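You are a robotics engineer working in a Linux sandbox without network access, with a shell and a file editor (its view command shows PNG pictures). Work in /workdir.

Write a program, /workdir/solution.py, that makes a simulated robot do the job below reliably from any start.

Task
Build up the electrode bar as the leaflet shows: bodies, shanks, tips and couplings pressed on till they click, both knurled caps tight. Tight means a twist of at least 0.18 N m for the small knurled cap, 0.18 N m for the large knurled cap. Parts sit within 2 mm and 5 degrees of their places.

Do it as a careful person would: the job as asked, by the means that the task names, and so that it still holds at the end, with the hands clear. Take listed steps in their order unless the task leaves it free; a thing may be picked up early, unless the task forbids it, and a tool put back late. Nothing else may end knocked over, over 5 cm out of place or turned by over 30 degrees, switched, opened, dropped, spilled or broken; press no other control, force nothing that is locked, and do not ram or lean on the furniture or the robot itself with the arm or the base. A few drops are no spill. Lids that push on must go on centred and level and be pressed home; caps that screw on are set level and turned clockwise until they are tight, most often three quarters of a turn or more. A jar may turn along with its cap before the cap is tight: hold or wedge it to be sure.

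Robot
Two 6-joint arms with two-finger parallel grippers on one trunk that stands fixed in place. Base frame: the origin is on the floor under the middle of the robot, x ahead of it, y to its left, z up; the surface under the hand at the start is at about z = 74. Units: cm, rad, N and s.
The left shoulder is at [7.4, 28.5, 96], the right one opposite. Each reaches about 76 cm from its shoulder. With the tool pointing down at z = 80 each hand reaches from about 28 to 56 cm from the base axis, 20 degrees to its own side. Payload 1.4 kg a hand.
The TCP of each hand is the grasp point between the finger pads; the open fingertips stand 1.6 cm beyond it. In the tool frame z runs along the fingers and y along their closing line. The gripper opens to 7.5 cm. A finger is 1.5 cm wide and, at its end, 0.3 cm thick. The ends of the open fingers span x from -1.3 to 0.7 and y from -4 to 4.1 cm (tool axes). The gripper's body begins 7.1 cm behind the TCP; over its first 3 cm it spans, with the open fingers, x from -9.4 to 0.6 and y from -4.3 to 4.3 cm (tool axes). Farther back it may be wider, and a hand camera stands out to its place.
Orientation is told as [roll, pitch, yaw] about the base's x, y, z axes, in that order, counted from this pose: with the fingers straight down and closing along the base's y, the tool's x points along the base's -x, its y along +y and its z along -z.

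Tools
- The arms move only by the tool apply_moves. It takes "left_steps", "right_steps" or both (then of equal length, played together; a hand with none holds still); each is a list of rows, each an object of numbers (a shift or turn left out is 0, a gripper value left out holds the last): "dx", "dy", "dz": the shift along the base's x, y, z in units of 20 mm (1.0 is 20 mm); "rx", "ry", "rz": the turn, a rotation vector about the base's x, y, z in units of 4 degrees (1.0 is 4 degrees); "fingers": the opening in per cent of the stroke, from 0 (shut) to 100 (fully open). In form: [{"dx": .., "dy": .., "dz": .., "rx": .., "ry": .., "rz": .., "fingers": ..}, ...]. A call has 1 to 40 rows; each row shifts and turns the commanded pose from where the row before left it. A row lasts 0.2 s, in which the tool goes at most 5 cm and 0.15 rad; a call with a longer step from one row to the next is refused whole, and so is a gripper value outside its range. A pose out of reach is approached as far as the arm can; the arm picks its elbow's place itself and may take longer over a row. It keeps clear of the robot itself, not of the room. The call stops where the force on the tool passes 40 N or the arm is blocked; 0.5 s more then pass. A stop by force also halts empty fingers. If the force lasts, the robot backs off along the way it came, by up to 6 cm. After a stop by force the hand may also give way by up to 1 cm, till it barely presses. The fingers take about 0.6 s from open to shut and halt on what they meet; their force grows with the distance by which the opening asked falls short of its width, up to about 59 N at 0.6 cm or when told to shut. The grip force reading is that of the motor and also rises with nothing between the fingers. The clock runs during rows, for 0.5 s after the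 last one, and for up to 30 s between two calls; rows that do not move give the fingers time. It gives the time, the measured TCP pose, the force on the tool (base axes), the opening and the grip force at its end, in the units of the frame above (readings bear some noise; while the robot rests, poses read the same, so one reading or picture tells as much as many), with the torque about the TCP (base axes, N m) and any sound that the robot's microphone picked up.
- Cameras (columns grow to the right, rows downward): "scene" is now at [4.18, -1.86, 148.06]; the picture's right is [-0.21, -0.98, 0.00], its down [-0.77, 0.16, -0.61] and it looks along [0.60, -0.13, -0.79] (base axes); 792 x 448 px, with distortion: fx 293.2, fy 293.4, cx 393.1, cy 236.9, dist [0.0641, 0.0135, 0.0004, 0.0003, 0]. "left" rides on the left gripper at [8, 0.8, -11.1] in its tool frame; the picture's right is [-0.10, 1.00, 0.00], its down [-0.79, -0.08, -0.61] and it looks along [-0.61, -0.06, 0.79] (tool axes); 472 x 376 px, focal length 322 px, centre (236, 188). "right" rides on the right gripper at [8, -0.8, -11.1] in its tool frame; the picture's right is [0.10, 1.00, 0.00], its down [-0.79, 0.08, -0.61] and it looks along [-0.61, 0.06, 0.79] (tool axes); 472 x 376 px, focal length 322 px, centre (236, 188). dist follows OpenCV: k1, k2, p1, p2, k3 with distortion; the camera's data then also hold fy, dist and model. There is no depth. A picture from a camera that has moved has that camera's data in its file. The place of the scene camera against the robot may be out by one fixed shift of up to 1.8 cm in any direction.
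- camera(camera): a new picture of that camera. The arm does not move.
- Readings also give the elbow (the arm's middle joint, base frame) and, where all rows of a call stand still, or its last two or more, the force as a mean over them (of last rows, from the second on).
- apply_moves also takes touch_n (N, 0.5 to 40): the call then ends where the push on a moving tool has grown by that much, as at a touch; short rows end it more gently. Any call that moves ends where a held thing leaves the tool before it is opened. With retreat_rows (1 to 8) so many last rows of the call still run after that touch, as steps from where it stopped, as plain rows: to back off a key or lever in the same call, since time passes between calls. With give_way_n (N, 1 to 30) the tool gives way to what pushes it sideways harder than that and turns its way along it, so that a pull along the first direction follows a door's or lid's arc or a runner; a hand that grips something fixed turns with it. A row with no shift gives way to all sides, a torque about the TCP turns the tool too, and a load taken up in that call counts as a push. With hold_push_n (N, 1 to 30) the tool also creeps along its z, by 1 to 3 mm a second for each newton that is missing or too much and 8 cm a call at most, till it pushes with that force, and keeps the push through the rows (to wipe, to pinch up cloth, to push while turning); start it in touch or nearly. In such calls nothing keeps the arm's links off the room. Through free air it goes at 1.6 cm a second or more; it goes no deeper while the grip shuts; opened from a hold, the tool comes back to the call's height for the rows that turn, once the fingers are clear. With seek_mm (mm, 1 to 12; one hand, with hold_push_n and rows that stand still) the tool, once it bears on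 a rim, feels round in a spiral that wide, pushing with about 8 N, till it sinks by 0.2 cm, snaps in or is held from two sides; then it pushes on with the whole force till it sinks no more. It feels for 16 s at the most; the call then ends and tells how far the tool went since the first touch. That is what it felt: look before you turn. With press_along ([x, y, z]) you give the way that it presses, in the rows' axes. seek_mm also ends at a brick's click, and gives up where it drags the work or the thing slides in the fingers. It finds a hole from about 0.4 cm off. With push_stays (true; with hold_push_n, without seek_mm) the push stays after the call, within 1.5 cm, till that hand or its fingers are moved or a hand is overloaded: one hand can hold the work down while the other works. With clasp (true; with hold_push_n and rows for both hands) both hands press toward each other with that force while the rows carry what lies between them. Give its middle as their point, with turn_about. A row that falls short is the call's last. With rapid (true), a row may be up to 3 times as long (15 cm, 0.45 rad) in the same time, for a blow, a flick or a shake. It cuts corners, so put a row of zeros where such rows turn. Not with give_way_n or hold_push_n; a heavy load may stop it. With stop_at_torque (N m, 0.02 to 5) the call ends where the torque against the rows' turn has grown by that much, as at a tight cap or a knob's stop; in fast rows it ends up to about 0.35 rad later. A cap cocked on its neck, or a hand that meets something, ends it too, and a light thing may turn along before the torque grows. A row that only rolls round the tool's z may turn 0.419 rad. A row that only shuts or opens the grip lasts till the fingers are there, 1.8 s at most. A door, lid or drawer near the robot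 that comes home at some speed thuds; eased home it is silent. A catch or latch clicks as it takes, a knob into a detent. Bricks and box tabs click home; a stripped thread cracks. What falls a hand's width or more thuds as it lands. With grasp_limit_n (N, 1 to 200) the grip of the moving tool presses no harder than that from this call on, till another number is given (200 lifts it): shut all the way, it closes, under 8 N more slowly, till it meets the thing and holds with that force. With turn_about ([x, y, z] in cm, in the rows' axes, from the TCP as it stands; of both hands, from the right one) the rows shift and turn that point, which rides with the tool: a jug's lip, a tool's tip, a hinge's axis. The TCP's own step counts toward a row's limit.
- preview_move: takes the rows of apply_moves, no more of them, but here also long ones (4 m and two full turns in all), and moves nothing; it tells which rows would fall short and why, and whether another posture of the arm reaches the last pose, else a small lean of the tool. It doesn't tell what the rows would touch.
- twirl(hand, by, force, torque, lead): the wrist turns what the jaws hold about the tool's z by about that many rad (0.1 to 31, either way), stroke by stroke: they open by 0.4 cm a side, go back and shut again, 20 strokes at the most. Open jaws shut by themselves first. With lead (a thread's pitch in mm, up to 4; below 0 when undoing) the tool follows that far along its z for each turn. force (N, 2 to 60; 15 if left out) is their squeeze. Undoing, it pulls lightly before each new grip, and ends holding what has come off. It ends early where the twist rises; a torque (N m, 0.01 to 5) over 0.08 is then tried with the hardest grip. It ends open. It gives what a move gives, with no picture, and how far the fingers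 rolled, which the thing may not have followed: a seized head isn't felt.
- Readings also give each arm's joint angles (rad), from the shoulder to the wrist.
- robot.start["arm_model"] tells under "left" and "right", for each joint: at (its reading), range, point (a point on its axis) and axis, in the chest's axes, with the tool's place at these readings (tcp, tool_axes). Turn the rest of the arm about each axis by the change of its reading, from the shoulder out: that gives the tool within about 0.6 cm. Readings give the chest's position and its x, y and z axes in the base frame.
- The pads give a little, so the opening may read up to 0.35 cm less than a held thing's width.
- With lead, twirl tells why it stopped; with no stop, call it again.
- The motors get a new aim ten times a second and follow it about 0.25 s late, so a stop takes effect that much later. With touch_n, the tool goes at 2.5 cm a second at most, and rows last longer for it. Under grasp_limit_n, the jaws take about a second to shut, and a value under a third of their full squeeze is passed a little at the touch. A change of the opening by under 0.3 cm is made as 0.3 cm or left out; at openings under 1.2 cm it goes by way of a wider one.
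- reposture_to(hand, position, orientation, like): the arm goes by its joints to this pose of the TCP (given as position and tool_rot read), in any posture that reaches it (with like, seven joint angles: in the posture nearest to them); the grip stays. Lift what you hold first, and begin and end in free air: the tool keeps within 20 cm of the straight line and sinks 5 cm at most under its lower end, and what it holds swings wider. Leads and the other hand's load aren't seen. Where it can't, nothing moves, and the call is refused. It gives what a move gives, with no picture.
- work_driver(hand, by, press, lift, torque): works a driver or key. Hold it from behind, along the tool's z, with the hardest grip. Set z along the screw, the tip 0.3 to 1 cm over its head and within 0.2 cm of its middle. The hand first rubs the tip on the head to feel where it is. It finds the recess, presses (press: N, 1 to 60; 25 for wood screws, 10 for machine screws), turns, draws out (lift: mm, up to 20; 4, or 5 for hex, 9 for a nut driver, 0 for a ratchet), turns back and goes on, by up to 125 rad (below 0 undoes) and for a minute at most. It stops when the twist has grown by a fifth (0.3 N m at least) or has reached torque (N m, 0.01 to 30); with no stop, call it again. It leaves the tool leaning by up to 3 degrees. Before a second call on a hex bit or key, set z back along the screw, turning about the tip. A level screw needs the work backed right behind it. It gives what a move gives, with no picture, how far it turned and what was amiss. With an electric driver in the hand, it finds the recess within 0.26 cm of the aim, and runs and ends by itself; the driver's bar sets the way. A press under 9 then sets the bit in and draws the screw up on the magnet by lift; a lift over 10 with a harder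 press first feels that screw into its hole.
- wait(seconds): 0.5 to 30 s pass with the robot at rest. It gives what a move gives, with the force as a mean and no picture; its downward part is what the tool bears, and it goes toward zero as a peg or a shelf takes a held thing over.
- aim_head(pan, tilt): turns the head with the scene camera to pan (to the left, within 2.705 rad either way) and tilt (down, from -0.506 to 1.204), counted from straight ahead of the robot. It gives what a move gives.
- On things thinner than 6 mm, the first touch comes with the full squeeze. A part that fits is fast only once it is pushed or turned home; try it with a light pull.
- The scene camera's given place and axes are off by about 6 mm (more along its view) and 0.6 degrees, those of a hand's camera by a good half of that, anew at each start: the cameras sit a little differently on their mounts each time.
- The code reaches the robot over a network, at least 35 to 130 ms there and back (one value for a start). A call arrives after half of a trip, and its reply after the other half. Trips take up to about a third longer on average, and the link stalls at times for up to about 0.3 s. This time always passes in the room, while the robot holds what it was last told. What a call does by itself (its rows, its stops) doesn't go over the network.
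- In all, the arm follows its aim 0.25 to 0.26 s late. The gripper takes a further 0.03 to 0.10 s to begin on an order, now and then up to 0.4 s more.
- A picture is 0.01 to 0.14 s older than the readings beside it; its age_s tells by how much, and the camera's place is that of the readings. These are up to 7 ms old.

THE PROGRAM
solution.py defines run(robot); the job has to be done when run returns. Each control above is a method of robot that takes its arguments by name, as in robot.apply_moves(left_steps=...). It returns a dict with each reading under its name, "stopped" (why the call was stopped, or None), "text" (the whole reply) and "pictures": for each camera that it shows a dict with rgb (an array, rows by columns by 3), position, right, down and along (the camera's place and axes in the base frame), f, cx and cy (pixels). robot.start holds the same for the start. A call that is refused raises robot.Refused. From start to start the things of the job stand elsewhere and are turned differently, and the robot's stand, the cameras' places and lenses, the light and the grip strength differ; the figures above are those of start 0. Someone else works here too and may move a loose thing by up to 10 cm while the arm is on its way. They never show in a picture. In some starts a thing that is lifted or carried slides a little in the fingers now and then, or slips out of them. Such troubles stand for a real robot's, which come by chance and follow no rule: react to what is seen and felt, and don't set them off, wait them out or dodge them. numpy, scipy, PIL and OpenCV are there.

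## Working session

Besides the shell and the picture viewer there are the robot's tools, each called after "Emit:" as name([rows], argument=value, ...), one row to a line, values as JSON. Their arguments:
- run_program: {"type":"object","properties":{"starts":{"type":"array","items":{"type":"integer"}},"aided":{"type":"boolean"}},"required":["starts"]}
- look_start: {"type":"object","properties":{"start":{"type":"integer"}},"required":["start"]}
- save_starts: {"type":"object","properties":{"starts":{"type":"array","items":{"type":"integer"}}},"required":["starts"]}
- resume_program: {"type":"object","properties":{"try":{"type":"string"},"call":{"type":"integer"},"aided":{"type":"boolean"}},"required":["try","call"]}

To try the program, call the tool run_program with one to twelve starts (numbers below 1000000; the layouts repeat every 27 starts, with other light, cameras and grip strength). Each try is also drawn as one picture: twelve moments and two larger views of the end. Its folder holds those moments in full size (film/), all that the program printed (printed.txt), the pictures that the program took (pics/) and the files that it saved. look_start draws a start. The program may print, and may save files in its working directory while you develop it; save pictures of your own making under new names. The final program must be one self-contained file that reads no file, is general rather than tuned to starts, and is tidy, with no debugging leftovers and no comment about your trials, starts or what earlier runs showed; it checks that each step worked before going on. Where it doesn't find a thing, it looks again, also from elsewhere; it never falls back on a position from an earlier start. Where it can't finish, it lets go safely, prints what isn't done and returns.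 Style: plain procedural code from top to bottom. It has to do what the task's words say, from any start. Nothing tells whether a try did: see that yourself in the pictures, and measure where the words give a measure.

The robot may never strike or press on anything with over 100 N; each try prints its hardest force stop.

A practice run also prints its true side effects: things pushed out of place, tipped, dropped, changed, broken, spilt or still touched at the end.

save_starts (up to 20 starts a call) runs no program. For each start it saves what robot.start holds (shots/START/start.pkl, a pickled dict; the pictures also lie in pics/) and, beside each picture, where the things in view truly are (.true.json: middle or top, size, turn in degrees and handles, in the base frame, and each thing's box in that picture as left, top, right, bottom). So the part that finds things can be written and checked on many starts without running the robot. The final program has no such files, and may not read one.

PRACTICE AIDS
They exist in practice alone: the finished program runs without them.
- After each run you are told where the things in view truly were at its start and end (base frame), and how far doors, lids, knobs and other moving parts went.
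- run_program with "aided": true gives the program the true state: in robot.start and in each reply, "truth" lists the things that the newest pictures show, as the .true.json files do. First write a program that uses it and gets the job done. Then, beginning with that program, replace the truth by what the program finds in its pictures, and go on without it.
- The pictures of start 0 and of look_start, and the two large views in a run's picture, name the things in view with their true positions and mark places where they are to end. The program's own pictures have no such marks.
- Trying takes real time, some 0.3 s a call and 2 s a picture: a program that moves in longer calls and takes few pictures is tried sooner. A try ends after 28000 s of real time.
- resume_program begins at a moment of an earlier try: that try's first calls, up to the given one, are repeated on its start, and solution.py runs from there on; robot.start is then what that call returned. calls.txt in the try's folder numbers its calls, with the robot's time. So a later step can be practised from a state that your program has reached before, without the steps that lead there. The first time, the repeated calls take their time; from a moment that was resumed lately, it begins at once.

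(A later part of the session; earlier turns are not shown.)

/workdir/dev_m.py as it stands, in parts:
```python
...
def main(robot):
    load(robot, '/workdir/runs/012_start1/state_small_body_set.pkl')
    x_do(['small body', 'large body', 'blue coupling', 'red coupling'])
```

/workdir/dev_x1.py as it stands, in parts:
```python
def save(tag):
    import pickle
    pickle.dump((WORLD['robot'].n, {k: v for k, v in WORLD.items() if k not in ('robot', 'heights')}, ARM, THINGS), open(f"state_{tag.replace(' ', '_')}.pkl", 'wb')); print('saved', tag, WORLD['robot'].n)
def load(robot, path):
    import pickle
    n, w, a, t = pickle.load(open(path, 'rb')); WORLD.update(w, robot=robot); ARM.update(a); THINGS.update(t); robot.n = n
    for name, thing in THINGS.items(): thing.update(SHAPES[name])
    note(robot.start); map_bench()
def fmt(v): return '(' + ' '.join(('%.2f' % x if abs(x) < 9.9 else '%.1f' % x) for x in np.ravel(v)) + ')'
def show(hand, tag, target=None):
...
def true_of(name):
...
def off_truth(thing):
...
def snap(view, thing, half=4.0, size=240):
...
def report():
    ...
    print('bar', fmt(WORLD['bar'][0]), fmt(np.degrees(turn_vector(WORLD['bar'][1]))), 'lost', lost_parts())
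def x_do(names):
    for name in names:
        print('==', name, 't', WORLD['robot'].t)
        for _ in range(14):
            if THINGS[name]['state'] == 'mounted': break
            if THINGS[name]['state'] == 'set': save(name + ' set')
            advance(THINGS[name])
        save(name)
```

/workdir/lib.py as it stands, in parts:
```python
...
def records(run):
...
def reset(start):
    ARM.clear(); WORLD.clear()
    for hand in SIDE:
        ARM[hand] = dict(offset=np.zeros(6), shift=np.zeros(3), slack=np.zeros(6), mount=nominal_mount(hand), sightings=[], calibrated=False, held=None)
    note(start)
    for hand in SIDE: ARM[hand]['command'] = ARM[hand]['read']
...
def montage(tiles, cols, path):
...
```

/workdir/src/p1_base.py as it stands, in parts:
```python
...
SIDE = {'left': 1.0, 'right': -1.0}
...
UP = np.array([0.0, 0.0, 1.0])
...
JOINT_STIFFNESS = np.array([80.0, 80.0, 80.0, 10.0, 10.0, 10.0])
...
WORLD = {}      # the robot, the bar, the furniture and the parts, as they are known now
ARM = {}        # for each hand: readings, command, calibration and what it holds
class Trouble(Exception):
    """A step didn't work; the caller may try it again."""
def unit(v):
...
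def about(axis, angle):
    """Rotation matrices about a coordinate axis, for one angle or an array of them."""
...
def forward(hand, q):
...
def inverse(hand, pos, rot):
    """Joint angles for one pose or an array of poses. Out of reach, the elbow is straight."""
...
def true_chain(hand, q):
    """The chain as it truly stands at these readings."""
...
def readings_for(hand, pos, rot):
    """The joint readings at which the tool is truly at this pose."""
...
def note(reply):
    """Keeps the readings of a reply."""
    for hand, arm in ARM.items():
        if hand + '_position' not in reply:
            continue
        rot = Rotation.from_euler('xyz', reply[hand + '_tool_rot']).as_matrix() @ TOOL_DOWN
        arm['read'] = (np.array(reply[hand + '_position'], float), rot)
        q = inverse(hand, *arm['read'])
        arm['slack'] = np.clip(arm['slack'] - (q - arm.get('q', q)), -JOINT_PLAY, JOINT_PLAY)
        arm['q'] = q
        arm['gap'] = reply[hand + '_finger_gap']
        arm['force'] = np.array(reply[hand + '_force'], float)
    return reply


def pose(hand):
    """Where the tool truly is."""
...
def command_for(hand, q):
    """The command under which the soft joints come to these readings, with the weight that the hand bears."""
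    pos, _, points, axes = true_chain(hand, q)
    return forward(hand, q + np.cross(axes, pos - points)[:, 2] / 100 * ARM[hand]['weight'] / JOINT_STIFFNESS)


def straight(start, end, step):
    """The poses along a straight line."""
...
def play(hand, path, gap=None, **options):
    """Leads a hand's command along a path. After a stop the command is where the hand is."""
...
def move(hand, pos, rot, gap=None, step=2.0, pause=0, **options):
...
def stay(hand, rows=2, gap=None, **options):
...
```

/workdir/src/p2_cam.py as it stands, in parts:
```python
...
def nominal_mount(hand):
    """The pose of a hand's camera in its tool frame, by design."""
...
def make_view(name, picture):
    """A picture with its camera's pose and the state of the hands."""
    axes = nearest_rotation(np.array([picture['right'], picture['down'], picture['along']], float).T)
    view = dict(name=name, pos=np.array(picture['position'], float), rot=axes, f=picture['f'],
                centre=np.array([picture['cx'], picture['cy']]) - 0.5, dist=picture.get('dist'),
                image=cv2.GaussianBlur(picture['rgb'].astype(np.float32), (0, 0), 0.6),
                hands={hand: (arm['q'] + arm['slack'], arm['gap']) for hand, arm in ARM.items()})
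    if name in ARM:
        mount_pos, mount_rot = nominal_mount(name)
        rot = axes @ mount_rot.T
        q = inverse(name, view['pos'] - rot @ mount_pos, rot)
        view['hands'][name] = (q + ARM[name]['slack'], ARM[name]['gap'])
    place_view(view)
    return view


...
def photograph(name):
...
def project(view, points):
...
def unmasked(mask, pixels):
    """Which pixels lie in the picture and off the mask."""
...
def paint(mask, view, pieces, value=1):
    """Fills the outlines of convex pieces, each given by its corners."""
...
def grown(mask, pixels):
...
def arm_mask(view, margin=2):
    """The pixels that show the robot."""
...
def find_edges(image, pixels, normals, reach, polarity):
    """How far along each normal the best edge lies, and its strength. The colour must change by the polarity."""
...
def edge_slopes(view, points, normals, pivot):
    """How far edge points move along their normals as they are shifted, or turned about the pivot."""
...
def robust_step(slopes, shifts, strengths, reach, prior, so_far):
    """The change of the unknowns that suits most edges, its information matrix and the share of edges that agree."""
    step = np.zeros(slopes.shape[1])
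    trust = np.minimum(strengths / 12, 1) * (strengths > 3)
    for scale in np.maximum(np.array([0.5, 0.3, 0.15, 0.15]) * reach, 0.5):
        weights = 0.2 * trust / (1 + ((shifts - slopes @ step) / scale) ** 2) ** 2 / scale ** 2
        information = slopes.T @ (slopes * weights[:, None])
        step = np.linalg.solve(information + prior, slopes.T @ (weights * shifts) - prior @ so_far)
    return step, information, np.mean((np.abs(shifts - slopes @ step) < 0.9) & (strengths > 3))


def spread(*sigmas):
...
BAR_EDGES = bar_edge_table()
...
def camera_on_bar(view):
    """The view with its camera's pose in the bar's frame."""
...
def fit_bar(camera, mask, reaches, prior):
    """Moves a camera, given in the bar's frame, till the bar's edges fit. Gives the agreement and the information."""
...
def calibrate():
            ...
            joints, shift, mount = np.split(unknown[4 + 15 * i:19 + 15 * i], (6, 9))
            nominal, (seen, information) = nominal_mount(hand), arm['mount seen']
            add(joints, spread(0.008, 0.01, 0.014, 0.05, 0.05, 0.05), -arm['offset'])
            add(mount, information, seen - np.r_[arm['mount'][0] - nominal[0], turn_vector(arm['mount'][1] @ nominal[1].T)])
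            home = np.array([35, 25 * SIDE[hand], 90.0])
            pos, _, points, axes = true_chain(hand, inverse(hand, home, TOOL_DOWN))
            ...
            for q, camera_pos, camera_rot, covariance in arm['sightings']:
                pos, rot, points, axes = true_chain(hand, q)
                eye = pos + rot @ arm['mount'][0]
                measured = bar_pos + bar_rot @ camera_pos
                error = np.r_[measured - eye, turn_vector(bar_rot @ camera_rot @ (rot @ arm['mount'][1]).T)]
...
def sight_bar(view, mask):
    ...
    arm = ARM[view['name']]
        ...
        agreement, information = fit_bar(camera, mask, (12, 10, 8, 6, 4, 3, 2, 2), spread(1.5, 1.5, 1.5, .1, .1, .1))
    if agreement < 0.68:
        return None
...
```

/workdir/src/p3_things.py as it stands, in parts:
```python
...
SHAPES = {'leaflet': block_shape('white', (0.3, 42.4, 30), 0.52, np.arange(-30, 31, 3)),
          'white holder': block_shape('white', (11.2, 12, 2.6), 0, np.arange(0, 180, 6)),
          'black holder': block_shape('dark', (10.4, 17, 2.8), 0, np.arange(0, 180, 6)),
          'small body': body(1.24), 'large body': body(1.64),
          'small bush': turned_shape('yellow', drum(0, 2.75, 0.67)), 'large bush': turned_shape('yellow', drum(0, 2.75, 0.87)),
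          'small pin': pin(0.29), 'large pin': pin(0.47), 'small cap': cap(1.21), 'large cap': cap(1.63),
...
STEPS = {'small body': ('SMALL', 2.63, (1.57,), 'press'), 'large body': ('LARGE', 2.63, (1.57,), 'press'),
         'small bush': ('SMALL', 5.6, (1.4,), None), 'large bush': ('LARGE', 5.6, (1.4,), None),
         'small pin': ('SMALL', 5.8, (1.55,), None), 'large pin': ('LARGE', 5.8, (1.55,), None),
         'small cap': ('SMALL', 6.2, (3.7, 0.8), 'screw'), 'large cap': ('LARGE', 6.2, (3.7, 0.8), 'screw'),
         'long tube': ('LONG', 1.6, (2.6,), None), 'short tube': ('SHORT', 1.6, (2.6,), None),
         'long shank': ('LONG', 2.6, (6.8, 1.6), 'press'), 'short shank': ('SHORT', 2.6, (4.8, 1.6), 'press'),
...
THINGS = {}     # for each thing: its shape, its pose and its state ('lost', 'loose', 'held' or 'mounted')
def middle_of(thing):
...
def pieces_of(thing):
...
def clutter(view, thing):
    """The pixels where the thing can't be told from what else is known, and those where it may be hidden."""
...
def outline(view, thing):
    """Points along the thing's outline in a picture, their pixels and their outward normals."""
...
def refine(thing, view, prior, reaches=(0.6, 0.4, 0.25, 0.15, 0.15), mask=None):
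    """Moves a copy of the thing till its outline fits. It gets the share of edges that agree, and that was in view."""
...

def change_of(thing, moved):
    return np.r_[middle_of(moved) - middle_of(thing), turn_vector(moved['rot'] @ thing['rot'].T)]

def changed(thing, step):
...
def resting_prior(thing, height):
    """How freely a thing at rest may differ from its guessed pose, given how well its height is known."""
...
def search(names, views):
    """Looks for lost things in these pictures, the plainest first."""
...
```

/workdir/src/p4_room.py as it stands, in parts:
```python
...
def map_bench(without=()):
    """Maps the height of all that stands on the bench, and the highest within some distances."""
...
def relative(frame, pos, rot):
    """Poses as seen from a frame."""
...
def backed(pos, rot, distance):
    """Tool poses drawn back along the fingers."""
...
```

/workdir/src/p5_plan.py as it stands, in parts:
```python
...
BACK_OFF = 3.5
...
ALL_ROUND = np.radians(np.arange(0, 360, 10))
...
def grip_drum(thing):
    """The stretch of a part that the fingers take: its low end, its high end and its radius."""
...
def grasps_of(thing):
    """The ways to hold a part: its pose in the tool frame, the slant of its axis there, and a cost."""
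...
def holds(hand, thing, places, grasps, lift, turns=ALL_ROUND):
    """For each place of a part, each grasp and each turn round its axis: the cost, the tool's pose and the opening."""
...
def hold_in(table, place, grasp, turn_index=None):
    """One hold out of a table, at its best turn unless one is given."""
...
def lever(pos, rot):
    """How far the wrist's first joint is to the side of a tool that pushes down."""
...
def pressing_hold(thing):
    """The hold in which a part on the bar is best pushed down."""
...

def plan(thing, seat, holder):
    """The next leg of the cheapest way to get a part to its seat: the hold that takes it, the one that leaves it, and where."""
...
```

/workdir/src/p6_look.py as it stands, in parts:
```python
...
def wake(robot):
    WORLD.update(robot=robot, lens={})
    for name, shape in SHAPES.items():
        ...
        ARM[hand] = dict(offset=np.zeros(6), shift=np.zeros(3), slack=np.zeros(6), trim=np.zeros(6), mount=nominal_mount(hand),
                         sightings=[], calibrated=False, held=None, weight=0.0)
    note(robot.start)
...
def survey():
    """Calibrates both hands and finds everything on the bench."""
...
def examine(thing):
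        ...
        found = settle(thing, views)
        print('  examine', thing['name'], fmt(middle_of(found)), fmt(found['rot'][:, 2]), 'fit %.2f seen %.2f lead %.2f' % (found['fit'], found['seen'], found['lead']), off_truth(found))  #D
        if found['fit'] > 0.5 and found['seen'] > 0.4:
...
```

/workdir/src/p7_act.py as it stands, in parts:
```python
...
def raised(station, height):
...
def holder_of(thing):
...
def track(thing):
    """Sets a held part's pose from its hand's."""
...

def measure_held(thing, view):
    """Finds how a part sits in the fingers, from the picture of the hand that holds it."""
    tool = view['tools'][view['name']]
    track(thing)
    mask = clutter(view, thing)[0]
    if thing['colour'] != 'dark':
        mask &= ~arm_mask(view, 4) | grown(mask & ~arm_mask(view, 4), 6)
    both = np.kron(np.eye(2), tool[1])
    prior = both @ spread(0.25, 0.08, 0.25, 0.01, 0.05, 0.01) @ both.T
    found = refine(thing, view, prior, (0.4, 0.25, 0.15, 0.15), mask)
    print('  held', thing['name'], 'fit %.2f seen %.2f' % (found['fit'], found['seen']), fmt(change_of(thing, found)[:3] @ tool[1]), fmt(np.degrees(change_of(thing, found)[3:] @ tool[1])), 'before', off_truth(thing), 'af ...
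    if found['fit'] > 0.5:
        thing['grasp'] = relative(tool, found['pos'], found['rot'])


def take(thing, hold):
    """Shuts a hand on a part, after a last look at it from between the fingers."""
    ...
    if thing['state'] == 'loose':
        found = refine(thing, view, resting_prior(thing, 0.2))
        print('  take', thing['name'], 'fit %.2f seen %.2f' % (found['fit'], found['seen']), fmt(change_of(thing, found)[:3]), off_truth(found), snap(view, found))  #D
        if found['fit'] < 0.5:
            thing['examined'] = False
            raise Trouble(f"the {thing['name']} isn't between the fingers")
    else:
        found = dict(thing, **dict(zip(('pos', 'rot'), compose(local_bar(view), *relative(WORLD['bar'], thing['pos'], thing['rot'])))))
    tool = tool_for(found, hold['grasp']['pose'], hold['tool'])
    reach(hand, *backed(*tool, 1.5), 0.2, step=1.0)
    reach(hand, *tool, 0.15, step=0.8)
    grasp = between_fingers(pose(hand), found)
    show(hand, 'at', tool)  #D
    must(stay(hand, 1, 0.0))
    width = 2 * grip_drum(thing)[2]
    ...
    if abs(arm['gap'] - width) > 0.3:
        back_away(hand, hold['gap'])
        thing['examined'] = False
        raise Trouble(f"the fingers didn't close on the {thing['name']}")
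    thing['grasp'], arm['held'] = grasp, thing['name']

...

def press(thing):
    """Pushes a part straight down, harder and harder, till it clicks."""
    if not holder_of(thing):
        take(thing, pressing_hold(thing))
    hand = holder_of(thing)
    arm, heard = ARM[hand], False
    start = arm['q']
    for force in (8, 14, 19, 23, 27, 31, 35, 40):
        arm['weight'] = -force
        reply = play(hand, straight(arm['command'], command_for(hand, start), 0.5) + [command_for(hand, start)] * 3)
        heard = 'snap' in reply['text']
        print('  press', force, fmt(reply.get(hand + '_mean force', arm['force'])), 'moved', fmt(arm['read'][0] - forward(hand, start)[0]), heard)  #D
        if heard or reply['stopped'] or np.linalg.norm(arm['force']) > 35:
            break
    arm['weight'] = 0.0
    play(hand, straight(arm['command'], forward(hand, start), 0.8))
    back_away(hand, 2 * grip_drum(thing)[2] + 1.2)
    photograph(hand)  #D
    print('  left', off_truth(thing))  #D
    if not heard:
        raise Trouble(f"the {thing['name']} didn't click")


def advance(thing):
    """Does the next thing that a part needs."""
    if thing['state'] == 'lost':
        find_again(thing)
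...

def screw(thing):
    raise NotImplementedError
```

```bash
cd /workdir && python3 - <<'E'
def sub(f,a,b):
    s=open(f).read(); assert s.count(a)==1,(f,a,s.count(a)); open(f,'w').write(s.replace(a,b))
sub('src/p2_cam.py','''    if name in ARM:
        mount_pos, mount_rot = nominal_mount(name)
        rot = axes @ mount_rot.T
        q = inverse(name, view['pos'] - rot @ mount_pos, rot)
        view['hands'][name] = (q + ARM[name]['slack'], ARM[name]['gap'])
''','')
E
cat >> lib.py <<'E'
exec(open('/workdir/dev_x1.py').read())
class _R: truth = None; n = 0; t = 0
def load_snap(run, n):
    view, w, a, t, thing, truth = pickle.load(open(f'/workdir/runs/{run}/snap/{n:04d}.pkl', 'rb'))
    WORLD.clear(); ARM.clear(); THINGS.clear(); WORLD.update(w, robot=_R); ARM.update(a); THINGS.update(t); _R.truth = truth; _R.n = n
    for name, x in THINGS.items(): x.update(SHAPES[name])
    thing.update(SHAPES[thing['name']])
    R = _cache.setdefault(run, None) or records(run); _cache[run] = R
    base = int(open(f'/workdir/runs/{run}/base.txt').read()) if os.path.exists(f'/workdir/runs/{run}/base.txt') else 0
    i = n - base
    while R[i][0] != 'camera': i -= 1
    view['raw'] = R[i][2]['pictures'][view['name']]['rgb']; view['image'] = cv2.GaussianBlur(view['raw'].astype(np.float32), (0, 0), 0.6)
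    return view, thing
_cache = {}
def with_bar(view, camera, k=2, things=()):
    im = cv2.resize(view['raw'], None, fx=k, fy=k, interpolation=cv2.INTER_CUBIC)
    for p in (project(camera, BAR_EDGES[0]) + .5) * k - .5: cv2.circle(im, (int(round(p[0])), int(round(p[1]))), 1, (0, 255, 255), -1)
    for t in things:
        for p in (outline(view, t)[1] + .5) * k - .5: cv2.circle(im, (int(round(p[0])), int(round(p[1]))), 0, (255, 0, 255), 1)
    return np.ascontiguousarray(im[::-1, ::-1])
E
echo 117 > runs/013_start1/base.txt
sed -i "s/robot.n = n$/robot.n = n; open('base.txt', 'w').write(str(n))/" dev_x1.py
python3 - <<'E'
from lib import *
tiles=[]
for run,n in (('012_start3',87),('013_start1',170)):
    view,thing=load_snap(run,n)
    mask=arm_mask(view,4)|grown(paint(np.zeros(view['image'].shape[:2],np.uint8),view,pieces_of(thing)),4)
    cam=camera_on_bar(view); p0=cam['pos'].copy()
    a,info=fit_bar(cam,mask,(8,5,3,2,2),spread(.5,.5,.5,.02,.02,.02)); print(a,cam['pos']-p0,np.sqrt(np.diag(np.linalg.inv(info+spread(.5,.5,.5,.02,.02,.02)))), thing['grasp'][0])
    tiles.append(with_bar(view,cam,2,[thing]))
montage(tiles,2,'tmp/m.png')
E
```

```text
0.9036697247706422 [ 0.02  0.05 -0.06] [0.06 0.09 0.04 0.   0.   0.  ] [-2.43  0.03  2.95]
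0.6818181818181818 [-0.21 -0.13 -0.31] [0.03 0.09 0.06 0.   0.   0.01] [2.18 0.01 2.56]
```

View /workdir/tmp/m.png

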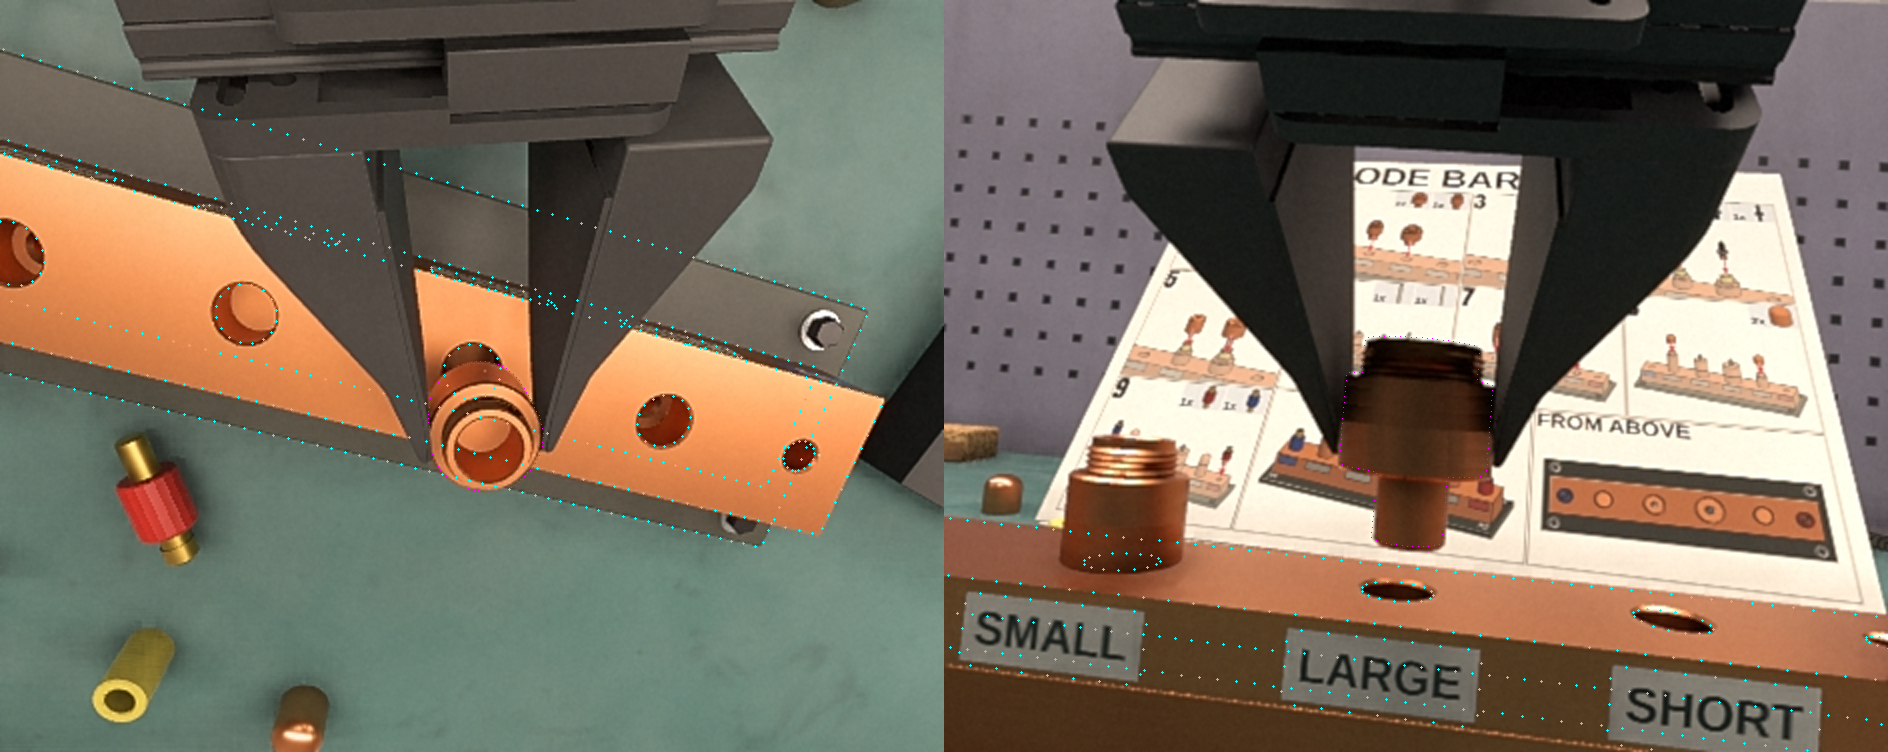

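```bash
cd /workdir && python3 - <<'E'
from lib import *
R=records('013_start1')
r=R[201-117][2]; print({k:v for k,v in r.items() if k not in('text','truth') and not k.startswith(('left','right'))})
# raw-edge refinement on the held snaps
def refine_raw(thing, view, prior, reaches=(3,2,2), mask=None):
    start=thing
    for reach in reaches:
        points,pixels,normals=outline(view,thing); seen=unmasked(mask,pixels)
        sh,st=find_edges(view['image'],pixels[seen],normals[seen],reach,np.zeros((seen.sum(),3)))
        step,info,fit=robust_step(edge_slopes(view,points[seen],normals[seen],middle_of(thing)),sh,st,reach,prior,change_of(start,thing))
        thing=dict(changed(thing,step),fit=fit,seen=seen.mean(),information=info)
    return thing
for run,ns in (('012_start1',(85,88,105,108)),('012_start3',(84,87)),('013_start1',(145,148,167,170))):
    for n in ns:
        view,thing=load_snap(run,n); tool=view['tools'][view['name']]
        both=np.kron(np.eye(2),tool[1]); prior=both@spread(.5,.1,.5,.01,.08,.01)@both.T
        f=refine_raw(thing,view,prior,mask=np.zeros(view['image'].shape[:2],np.uint8))
        c=change_of(thing,f); ray=unit(middle_of(f)-view['pos'])
        print(run,n,'fit %.2f'%f['fit'],c[:3]@tool[1],'along ray %.2f'%(c[:3]@ray),np.degrees(c[3:]@tool[1]),'sd',np.sqrt(np.diag(both.T@np.linalg.inv(f['information']+prior)@both))[[0,1,2,4]],off_truth(thing),off_truth(f))
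E
```

```text
{'stopped': None, 'time': 307.6, 'chest position': [-0.05, 0.02, 96.02], 'chest axes': [[1.0, 0.0, 0.0003], [0.0, 1.0, -0.0001], [-0.0003, 0.0001, 1.0]], 'head pan, tilt': [-0.098, 0.977], 'heard': 'snap', 'pictures': {}}
012_start1 85 fit 0.85 [ 0.08 -0.02 -0.13] along ray -0.16 [0.01 0.03 0.03] sd [0.04 0.01 0.07 0.02] T[0.01 -0.78 0.06 t88/90] T[-0.03 -0.68 0.19 t88/90]
012_start1 88 fit 0.79 [ 0.06 -0.01 -0.03] along ray -0.06 [ 0.01  0.15 -0.01] sd [0.05 0.01 0.08 0.02] T[-0.13 -0.14 0.14 t90/92] T[-0.18 -0.19 0.17 t90/92]
012_start1 105 fit 0.91 [ 0.09 -0.01 -0.13] along ray -0.16 [ 0.17  0.21 -0.21] sd [0.03 0.01 0.04 0.03] T[0.05 -0.35 0.50 t89/90] T[0.05 -0.34 0.66 t90/90]
012_start1 108 fit 0.80 [ 0.13  0.05 -0.12] along ray -0.17 [-0.1   0.2   0.09] sd [0.03 0.01 0.04 0.03] T[0.25 -0.33 0.24 t0/1] T[0.08 -0.28 0.21 t0/1]
012_start3 84 fit 0.87 [ 0.05  0.   -0.09] along ray -0.10 [-0.03 -0.46 -0.03] sd [0.06 0.01 0.09 0.01] T[0.50 -0.01 0.33 t89/89] T[0.46 0.08 0.37 t90/89]
012_start3 87 fit 0.92 [-0.2   0.02  0.24] along ray 0.31 [-0.02 -0.2  -0.03] sd [0.06 0.01 0.08 0.01] T[0.17 -0.38 0.61 t1/2] T[0.25 -0.37 0.31 t0/2]
013_start1 145 fit 0.92 [ 0.09  0.01 -0.11] along ray -0.14 [-0.09  0.32 -0.18] sd [0.04 0.01 0.06 0.01] T[0.01 -0.44 0.13 t92/90] T[-0.08 -0.53 0.20 t92/90]
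013_start1 148 fit 0.92 [ 0.12  0.   -0.18] along ray -0.21 [-0.06  0.06 -0.13] sd [0.04 0.01 0.06 0.01] T[-0.03 -0.11 0.11 t90/89] T[0.05 -0.26 0.23 t90/89]
013_start1 167 fit 0.85 [ 0.1   0.01 -0.16] along ray -0.19 [0.02 0.   0.  ] sd [0.03 0.01 0.05 0.02] T[-0.18 -0.06 0.16 t90/90] T[-0.20 -0.06 0.35 t90/90]
013_start1 170 fit 0.79 [ 0.15 -0.06 -0.1 ] along ray -0.17 [ 0.01  0.4  -0.  ] sd [0.03 0.01 0.04 0.02] T[0.36 -0.13 0.18 t0/0] T[0.19 -0.19 0.11 t0/0]
```

```bash
cd /workdir && cat > ed.py <<'E'
def sub(f,a,b):
    f='/workdir/src/'+f if not f.startswith('/') and f.startswith('p') else f
    s=open(f).read(); assert s.count(a)==1,(f,a[:60],s.count(a)); open(f,'w').write(s.replace(a,b))
def func(f,name,text):
    """replace a top-level function"""
    import re
    f='/workdir/src/'+f; s=open(f).read()
    m=re.search(r'^def '+name+r'\(.*?(?=^\S|\Z)',s,re.S|re.M); 
    m=re.search(r'^def '+name+r'\(.*?\n(?=\n\n|\Z)',s,re.S|re.M); assert m,name
    open(f,'w').write(s[:m.start()]+text.strip('\n')+'\n'+s[m.end():])
E
python3 - <<'E'
from ed import *
sub('p1_base.py','''    pos, _, points, axes = true_chain(hand, q)
    return forward(hand, q + np.cross(axes, pos - points)[:, 2] / 100 * ARM[hand]['weight'] / JOINT_STIFFNESS)''',
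'''    pos, rot, points, axes = true_chain(hand, q)
    levers = np.cross(axes, pos + rot @ ARM[hand]['bearing'] - points)[:, 2] / 100
    return forward(hand, q + levers * ARM[hand]['weight'] / JOINT_STIFFNESS)''')
sub('p1_base.py','''    """Keeps the readings of a reply."""
''','''    """Keeps the readings of a reply, and counts the fits that click home or pop loose."""
    heard = str(reply.get('heard'))
    WORLD['clicks'] += heard.count('snap') - heard.count('pop')
''')
sub('p6_look.py',"WORLD.update(robot=robot, lens={})","WORLD.update(robot=robot, lens={}, clicks=0)")
sub('p6_look.py',"held=None, weight=0.0)","held=None, weight=0.0, bearing=np.zeros(3))")
sub('p2_cam.py',"if agreement < 0.68:","if agreement < (0.55 if 'floor' in WORLD else 0.68):")
sub('p3_things.py','''def change_of(thing, moved):''','''def sharpen(thing, view, prior, start, mask):
    """Fits a thing that is nearly right to the picture's plain edges, which are finer than those of its colour."""
    for reach in (4, 3, 2, 2):
        points, pixels, normals = outline(view, thing)
        seen = unmasked(mask, pixels)
        if seen.sum() < 8:
            return dict(thing, fit=0.0, seen=0.0)
        shifts, strengths = find_edges(view['image'], pixels[seen], normals[seen], reach, np.zeros((seen.sum(), 3)))
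        slopes = edge_slopes(view, points[seen], normals[seen], middle_of(thing))
        step, _, fit = robust_step(slopes, shifts, strengths, reach, prior, change_of(start, thing))
        thing = dict(changed(thing, step), fit=fit, seen=seen.mean())
    return thing


def change_of(thing, moved):''')
func('p7_act.py','measure_held','''
def measure_held(thing, view):
    """Finds how a part sits in the fingers, from the picture of the hand that holds it."""
    tool = view['tools'][view['name']]
    track(thing)
    mask = clutter(view, thing)[0]
    if thing['colour'] != 'dark':
        mask &= ~arm_mask(view, 4) | grown(mask & ~arm_mask(view, 4), 6)
    both = np.kron(np.eye(2), tool[1])
    prior = both @ spread(0.25, 0.08, 0.25, 0.01, 0.05, 0.01) @ both.T
    guesses = [thing, refine(thing, view, prior, (0.4, 0.25, 0.15), mask)]
    found = max((sharpen(guess, view, prior, thing, 0 * mask) for guess in guesses), key=lambda guess: guess['fit'])
    print('  held %.2f' % found['fit'], fmt(change_of(thing, found)[:3] @ tool[1]), '%.1fdeg' % np.degrees(change_of(thing, found)[3:] @ tool[1][:, 1]), off_truth(found), snap(view, found))  #D
    if found['fit'] > 0.5:
        thing['grasp'] = relative(tool, found['pos'], found['rot'])
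''')
sub('p7_act.py','''        found = refine(thing, view, resting_prior(thing, 0.2))
        print('  take', thing['name'], 'fit %.2f seen %.2f' % (found['fit'], found['seen']), fmt(change_of(thing, found)[:3]), off_truth(found), snap(view, found))  #D
        if found['fit'] < 0.5:
            thing['examined'] = False
            raise Trouble(f"the {thing['name']} isn't between the fingers")
''','''        found = refine(thing, view, resting_prior(thing, 0.2))
        fit = found['fit']  #D
        if found['fit'] < 0.5:
            print('  take failed', fit, snap(view, found))  #D
            thing['examined'] = False
            raise Trouble(f"the {thing['name']} isn't between the fingers")
        found = sharpen(found, view, resting_prior(thing, 0.2), thing, arm_mask(view))
        print('  take %.2f %.2f' % (fit, found['fit']), fmt(change_of(thing, found)[:3]), off_truth(found), snap(view, found))  #D
''')
sub('p7_act.py','''    show(hand, 'at', tool)  #D
''','')
sub('p7_act.py',"thing['grasp'], arm['held'] = grasp, thing['name']","thing['grasp'] = grasp\n    arm.update(held=thing['name'], bearing=grasp[0] + grasp[1] @ thing['middle'])")
func('p7_act.py','back_away','''
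def back_away(hand, gap, push=0.0):
    """Eases off to a light push, opens the fingers and draws them back."""
    arm = ARM[hand]
    arm.update(held=None, weight=-push, trim=np.zeros(6))
    eased = command_for(hand, arm['q'])
    play(hand, straight(arm['command'], eased, 1.0) + [eased])
    stay(hand, 1, gap)
    arm['weight'] = 0.0
    move(hand, *backed(*pose(hand), BACK_OFF), step=1.0)
''')
func('p7_act.py','press','''
def press(thing):
    """Pushes a part straight down, harder and harder and twisting it a little, till it clicks."""
    clicks = 1 + sum(THINGS[name]['state'] == 'mounted' and step[3] == 'press' for name, step in STEPS.items())
    if not holder_of(thing):
        take(thing, pressing_hold(thing))
    hand = holder_of(thing)
    arm = ARM[hand]
    pos, rot = pose(hand)
    axis = pos + rot @ arm['bearing']
    r0 = arm['read'][0]; print('  lever %.1f reach %.1f' % (lever(pos, rot), np.linalg.norm(pos[:2] - [6, 30 * SIDE[hand]])))  #D
    for force in (10, 15, 19, 23, 27, 30, 33, 36):
        arm['weight'] = -force
        twists = about(2, np.array([0, 0, 1, 1, 0, -1, -1, 0, 0]) * (0.05 if force > 20 else 0))
        path = [command_for(hand, readings_for(hand, axis + twist @ (pos - axis), twist @ rot)) for twist in twists[:9 if force > 20 else 4]]
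        reply = play(hand, straight(arm['command'], path[0], 0.7) + path)
        print('  press', force, fmt(arm['force']), fmt(reply[hand + '_moment']), 'moved', fmt(arm['read'][0] - r0), [t['centre'][2] for t in true_of(thing['name'])])  #D
        if WORLD['clicks'] >= clicks or reply['stopped'] or np.linalg.norm(arm['force']) > 35:
            break
    arm['q'] = readings_for(hand, pos, rot)
    back_away(hand, 2 * grip_drum(thing)[2] + 1.2, 2.0)
    photograph(hand)  #D
    print('  left', off_truth(thing))  #D
    if WORLD['clicks'] < clicks:
        raise Trouble(f"the {thing['name']} didn't click")
''')
sub('p5_plan.py','''def plan(thing, seat, holder):''','''def turning_hold(thing):
    """The hold from which a cap is best turned clockwise, and the angle of the stroke."""
    map_bench([thing['name']])
    grasps, options = [grasp for grasp in grasps_of(thing) if abs(grasp['slant']) < 0.6], []
    for hand in ARM:
        table = holds(hand, thing, [(thing['pos'], thing['rot'])], grasps, 0)
        for steps in (3, 6, 9, 12):
            worst = np.max([np.roll(table['cost'][0], i, 1) for i in range(steps + 1)], axis=0)
            worst += np.array([[2 * abs(grasp['slant']) + 12 / steps] for grasp in grasps])
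            hold = hold_in(table, 0, *np.unravel_index(worst.argmin(), worst.shape))
            options.append((dict(hold, cost=worst.min()), ALL_ROUND[steps]))
    return min(options, key=lambda option: option[0]['cost'])


def plan(thing, seat, holder):''')
sub('p7_act.py','''

def screw(thing):
    raise NotImplementedError
''','''

def recover(thing):
    """After a step that failed: finds out whether a held part is still there, and gets the hand clear."""
    hand = holder_of(thing)
    if hand and ARM[hand]['gap'] < 2 * grip_drum(thing)[2] - 0.35:
        track(thing).update(state='lost')
        ARM[hand].update(held=None, weight=0.0)
    elif hand and thing['state'] == 'held':
        move(hand, *raised(pose(hand), 2), step=0.8, pause=2)
        measure_held(thing, photograph(hand))
    elif hand:
        back_away(hand, ARM[hand]['gap'] + 1.2)


def mount(thing):
    """Sees a part through to its place. Gives up after some failed steps."""
    troubles = 0
    for _ in range(40):
        try:
            if thing['state'] == 'set': save(thing['name'] + ' set')  #D
            advance(thing)
        except Trouble as trouble:
            print('  TROUBLE', trouble, WORLD['robot'].n)  #D
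            troubles += 1
            recover(thing)
        if thing['state'] == 'mounted' or troubles > 3:
            break
    return thing['state'] == 'mounted'


def screw(thing):
    hold, stroke = turning_hold(thing)
    print('  turning', hold['hand'], np.degrees(hold['grasp']['slant']), hold['grasp']['level'], hold['cost'], np.degrees(stroke))
    raise NotImplementedError
''')
sub('p6_look.py',"print('  examine', thing['name'], fmt(middle_of(found)), fmt(found['rot'][:, 2]), 'fit %.2f seen %.2f lead %.2f'","print('  examine', fmt(middle_of(found)), 'fit %.2f seen %.2f lead %.2f'")
sub('p6_look.py',"off_truth(found))  #D","off_truth(found), snap(views[-1], found))  #D")
s=open('dev_x1.py').read(); s=s[:s.index('def x_do')]+'''def x_do(names):
    for name in names:
        print('==', name, 't', WORLD['robot'].t)
        if not mount(THINGS[name]): print('GAVE UP'); break
        save(name)
'''
s=s.replace("print('saved', tag, WORLD['robot'].n)","open('saved.txt', 'a').write(f\"{tag} {WORLD['robot'].n}\\n\")")
open('dev_x1.py','w').write(s)
sub('/workdir/lib.py',"ARM.clear(); WORLD.clear()\n    for hand","ARM.clear(); WORLD.clear(); WORLD['clicks'] = 0\n    for hand")
E
cat > dev_m.py <<'E'
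def main(robot):
    wake(robot); survey(); report(); save('survey')
    x_do(list(STEPS)[:7])
E
./build.sh dev_x1.py dev_m.py
```

```text
1740 solution.py
```

Emit:
run_program(starts=[1,4], aided=true)

```text
start 1: the program ran to its end; ended at 1085 s after 823 calls; force stops 0; side effects: el cap small is still touched; picture: runs/014_start1/film.png
truly, at the start (base frame, cm): long water tube middle [44.2, 20.0, 78.5], turned -82.0 degrees; short water tube middle [50.1, 20.9, 77.5], turned -82.0 degrees; small insulating bush middle [33.6, 13.2, 75.4], turned 108.0 degrees; small ceramic pin middle [40.8, -41.1, 76.1], turned -112.0 degrees; large insulating bush middle [57.5, -0.9, 75.4], turned -105.0 degrees; large ceramic pin middle [42.3, -48.1, 76.1], turned -52.0 degrees; long copper shank middle [42.5, 10.1, 75.1], turned -36.0 degrees; domed welding tip middle [70.0, 11.4, 75.1], turned 151.0 degrees; short copper shank middle [52.4, 28.4, 75.1], turned -18.0 degrees; domed welding tip middle [32.8, 6.7, 75.1], turned -144.0 degrees; small knurled cap middle [35.3, -28.3, 75.4], turned 118.0 degrees; large electrode body middle [58.9, -25.3, 75.7], turned -128.0 degrees; large knurled cap middle [42.3, -30.9, 75.4], turned -171.0 degrees; blue water coupling middle [32.7, -1.3, 75.0], turned -33.0 degrees; red water coupling middle [39.8, 4.5, 75.0], turned -177.0 degrees; black shank holder middle [50.5, 18.1, 75.4], turned -82.0 degrees
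truly, at the end (base frame, cm): long water tube middle [44.2, 20.0, 78.5], turned -82.0 degrees; short water tube middle [50.1, 20.9, 77.5], turned -82.0 degrees; small insulating bush middle [48.0, -7.8, 80.6], turned 80.0 degrees; small ceramic pin middle [48.0, -7.8, 82.5], turned 58.0 degrees; large insulating bush middle [47.9, -14.2, 80.6], turned -121.0 degrees; large ceramic pin middle [47.9, -14.2, 82.5], turned -171.0 degrees; long copper shank middle [42.5, 10.1, 75.1], turned -36.0 degrees; domed welding tip middle [70.0, 11.4, 75.1], turned 151.0 degrees; short copper shank middle [52.4, 28.4, 75.1], turned -18.0 degrees; domed welding tip middle [32.8, 6.7, 75.1], turned -144.0 degrees; small electrode body middle [48.0, -7.8, 78.8], turned 170.0 degrees; small knurled cap middle [48.4, -8.3, 84.0], turned 56.0 degrees; large electrode body middle [48.0, -14.2, 78.8], turned 179.0 degrees; large knurled cap middle [42.3, -30.9, 75.4], turned -171.0 degrees; blue water coupling middle [32.7, -1.3, 75.0], turned -33.0 degrees; red water coupling middle [39.8, 4.5, 75.0], turned -177.0 degrees

start 4: the program ran to its end; ended at 276 s after 172 calls; force stops 0; side effects: none; picture: runs/014_start4/film.png
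truly, at the start (base frame, cm): long water tube middle [43.0, 27.6, 78.5], turned -89.0 degrees; small insulating bush middle [38.9, -34.6, 75.4], turned -122.0 degrees; small ceramic pin middle [69.5, -22.9, 76.1], turned 94.0 degrees; large insulating bush middle [63.0, -16.5, 75.4], turned -33.0 degrees; large ceramic pin middle [38.0, -27.2, 76.1], turned -10.0 degrees; long copper shank middle [36.6, 24.7, 75.1], turned 28.0 degrees; domed welding tip middle [32.7, 25.6, 75.1], turned 13.0 degrees; short copper shank middle [55.3, 9.8, 75.1], turned -98.0 degrees; domed welding tip middle [36.9, -3.0, 75.1], turned 135.0 degrees; small electrode body middle [45.9, -40.5, 75.3], turned -56.0 degrees; small knurled cap middle [58.7, 4.9, 75.4], turned 150.0 degrees; large electrode body middle [64.6, -34.5, 75.7], turned -54.0 degrees; large knurled cap middle [38.3, -14.6, 75.4], turned -143.0 degrees; blue water coupling middle [32.3, 10.3, 75.0], turned -125.0 degrees; red water coupling middle [52.4, 8.3, 75.8], turned -35.0 degrees; black shank holder middle [49.0, 24.9, 75.4], turned -89.0 degrees
truly, at the end (base frame, cm): small insulating bush middle [38.9, -34.6, 75.4], turned -122.0 degrees; small ceramic pin middle [69.5, -22.9, 76.1], turned 94.0 degrees; large insulating bush middle [63.0, -16.5, 75.4], turned -33.0 degrees; large ceramic pin middle [38.0, -27.2, 76.1], turned -10.0 degrees; long copper shank middle [36.6, 24.7, 75.1], turned 28.0 degrees; domed welding tip middle [32.7, 25.6, 75.1], turned 13.0 degrees; short copper shank middle [55.3, 9.8, 75.1], turned -98.0 degrees; domed welding tip middle [36.9, -3.0, 75.1], turned 135.0 degrees; small electrode body middle [48.0, 2.2, 78.9], turned -159.0 degrees; small knurled cap middle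 [58.7, 4.9, 75.4], turned 150.0 degrees; large electrode body middle [64.6, -34.5, 75.7], turned -54.0 degrees; large knurled cap middle [38.3, -14.6, 75.4], turned -143.0 degrees; blue water coupling middle [32.3, 10.3, 75.0], turned -125.0 degrees; red water coupling middle [52.4, 8.3, 75.8], turned -35.0 degrees; black shank holder middle [49.0, 24.9, 75.4], turned -89.0 degrees; leaflet middle [73.9, 9.5, 87.3], turned -90.0 degrees
```

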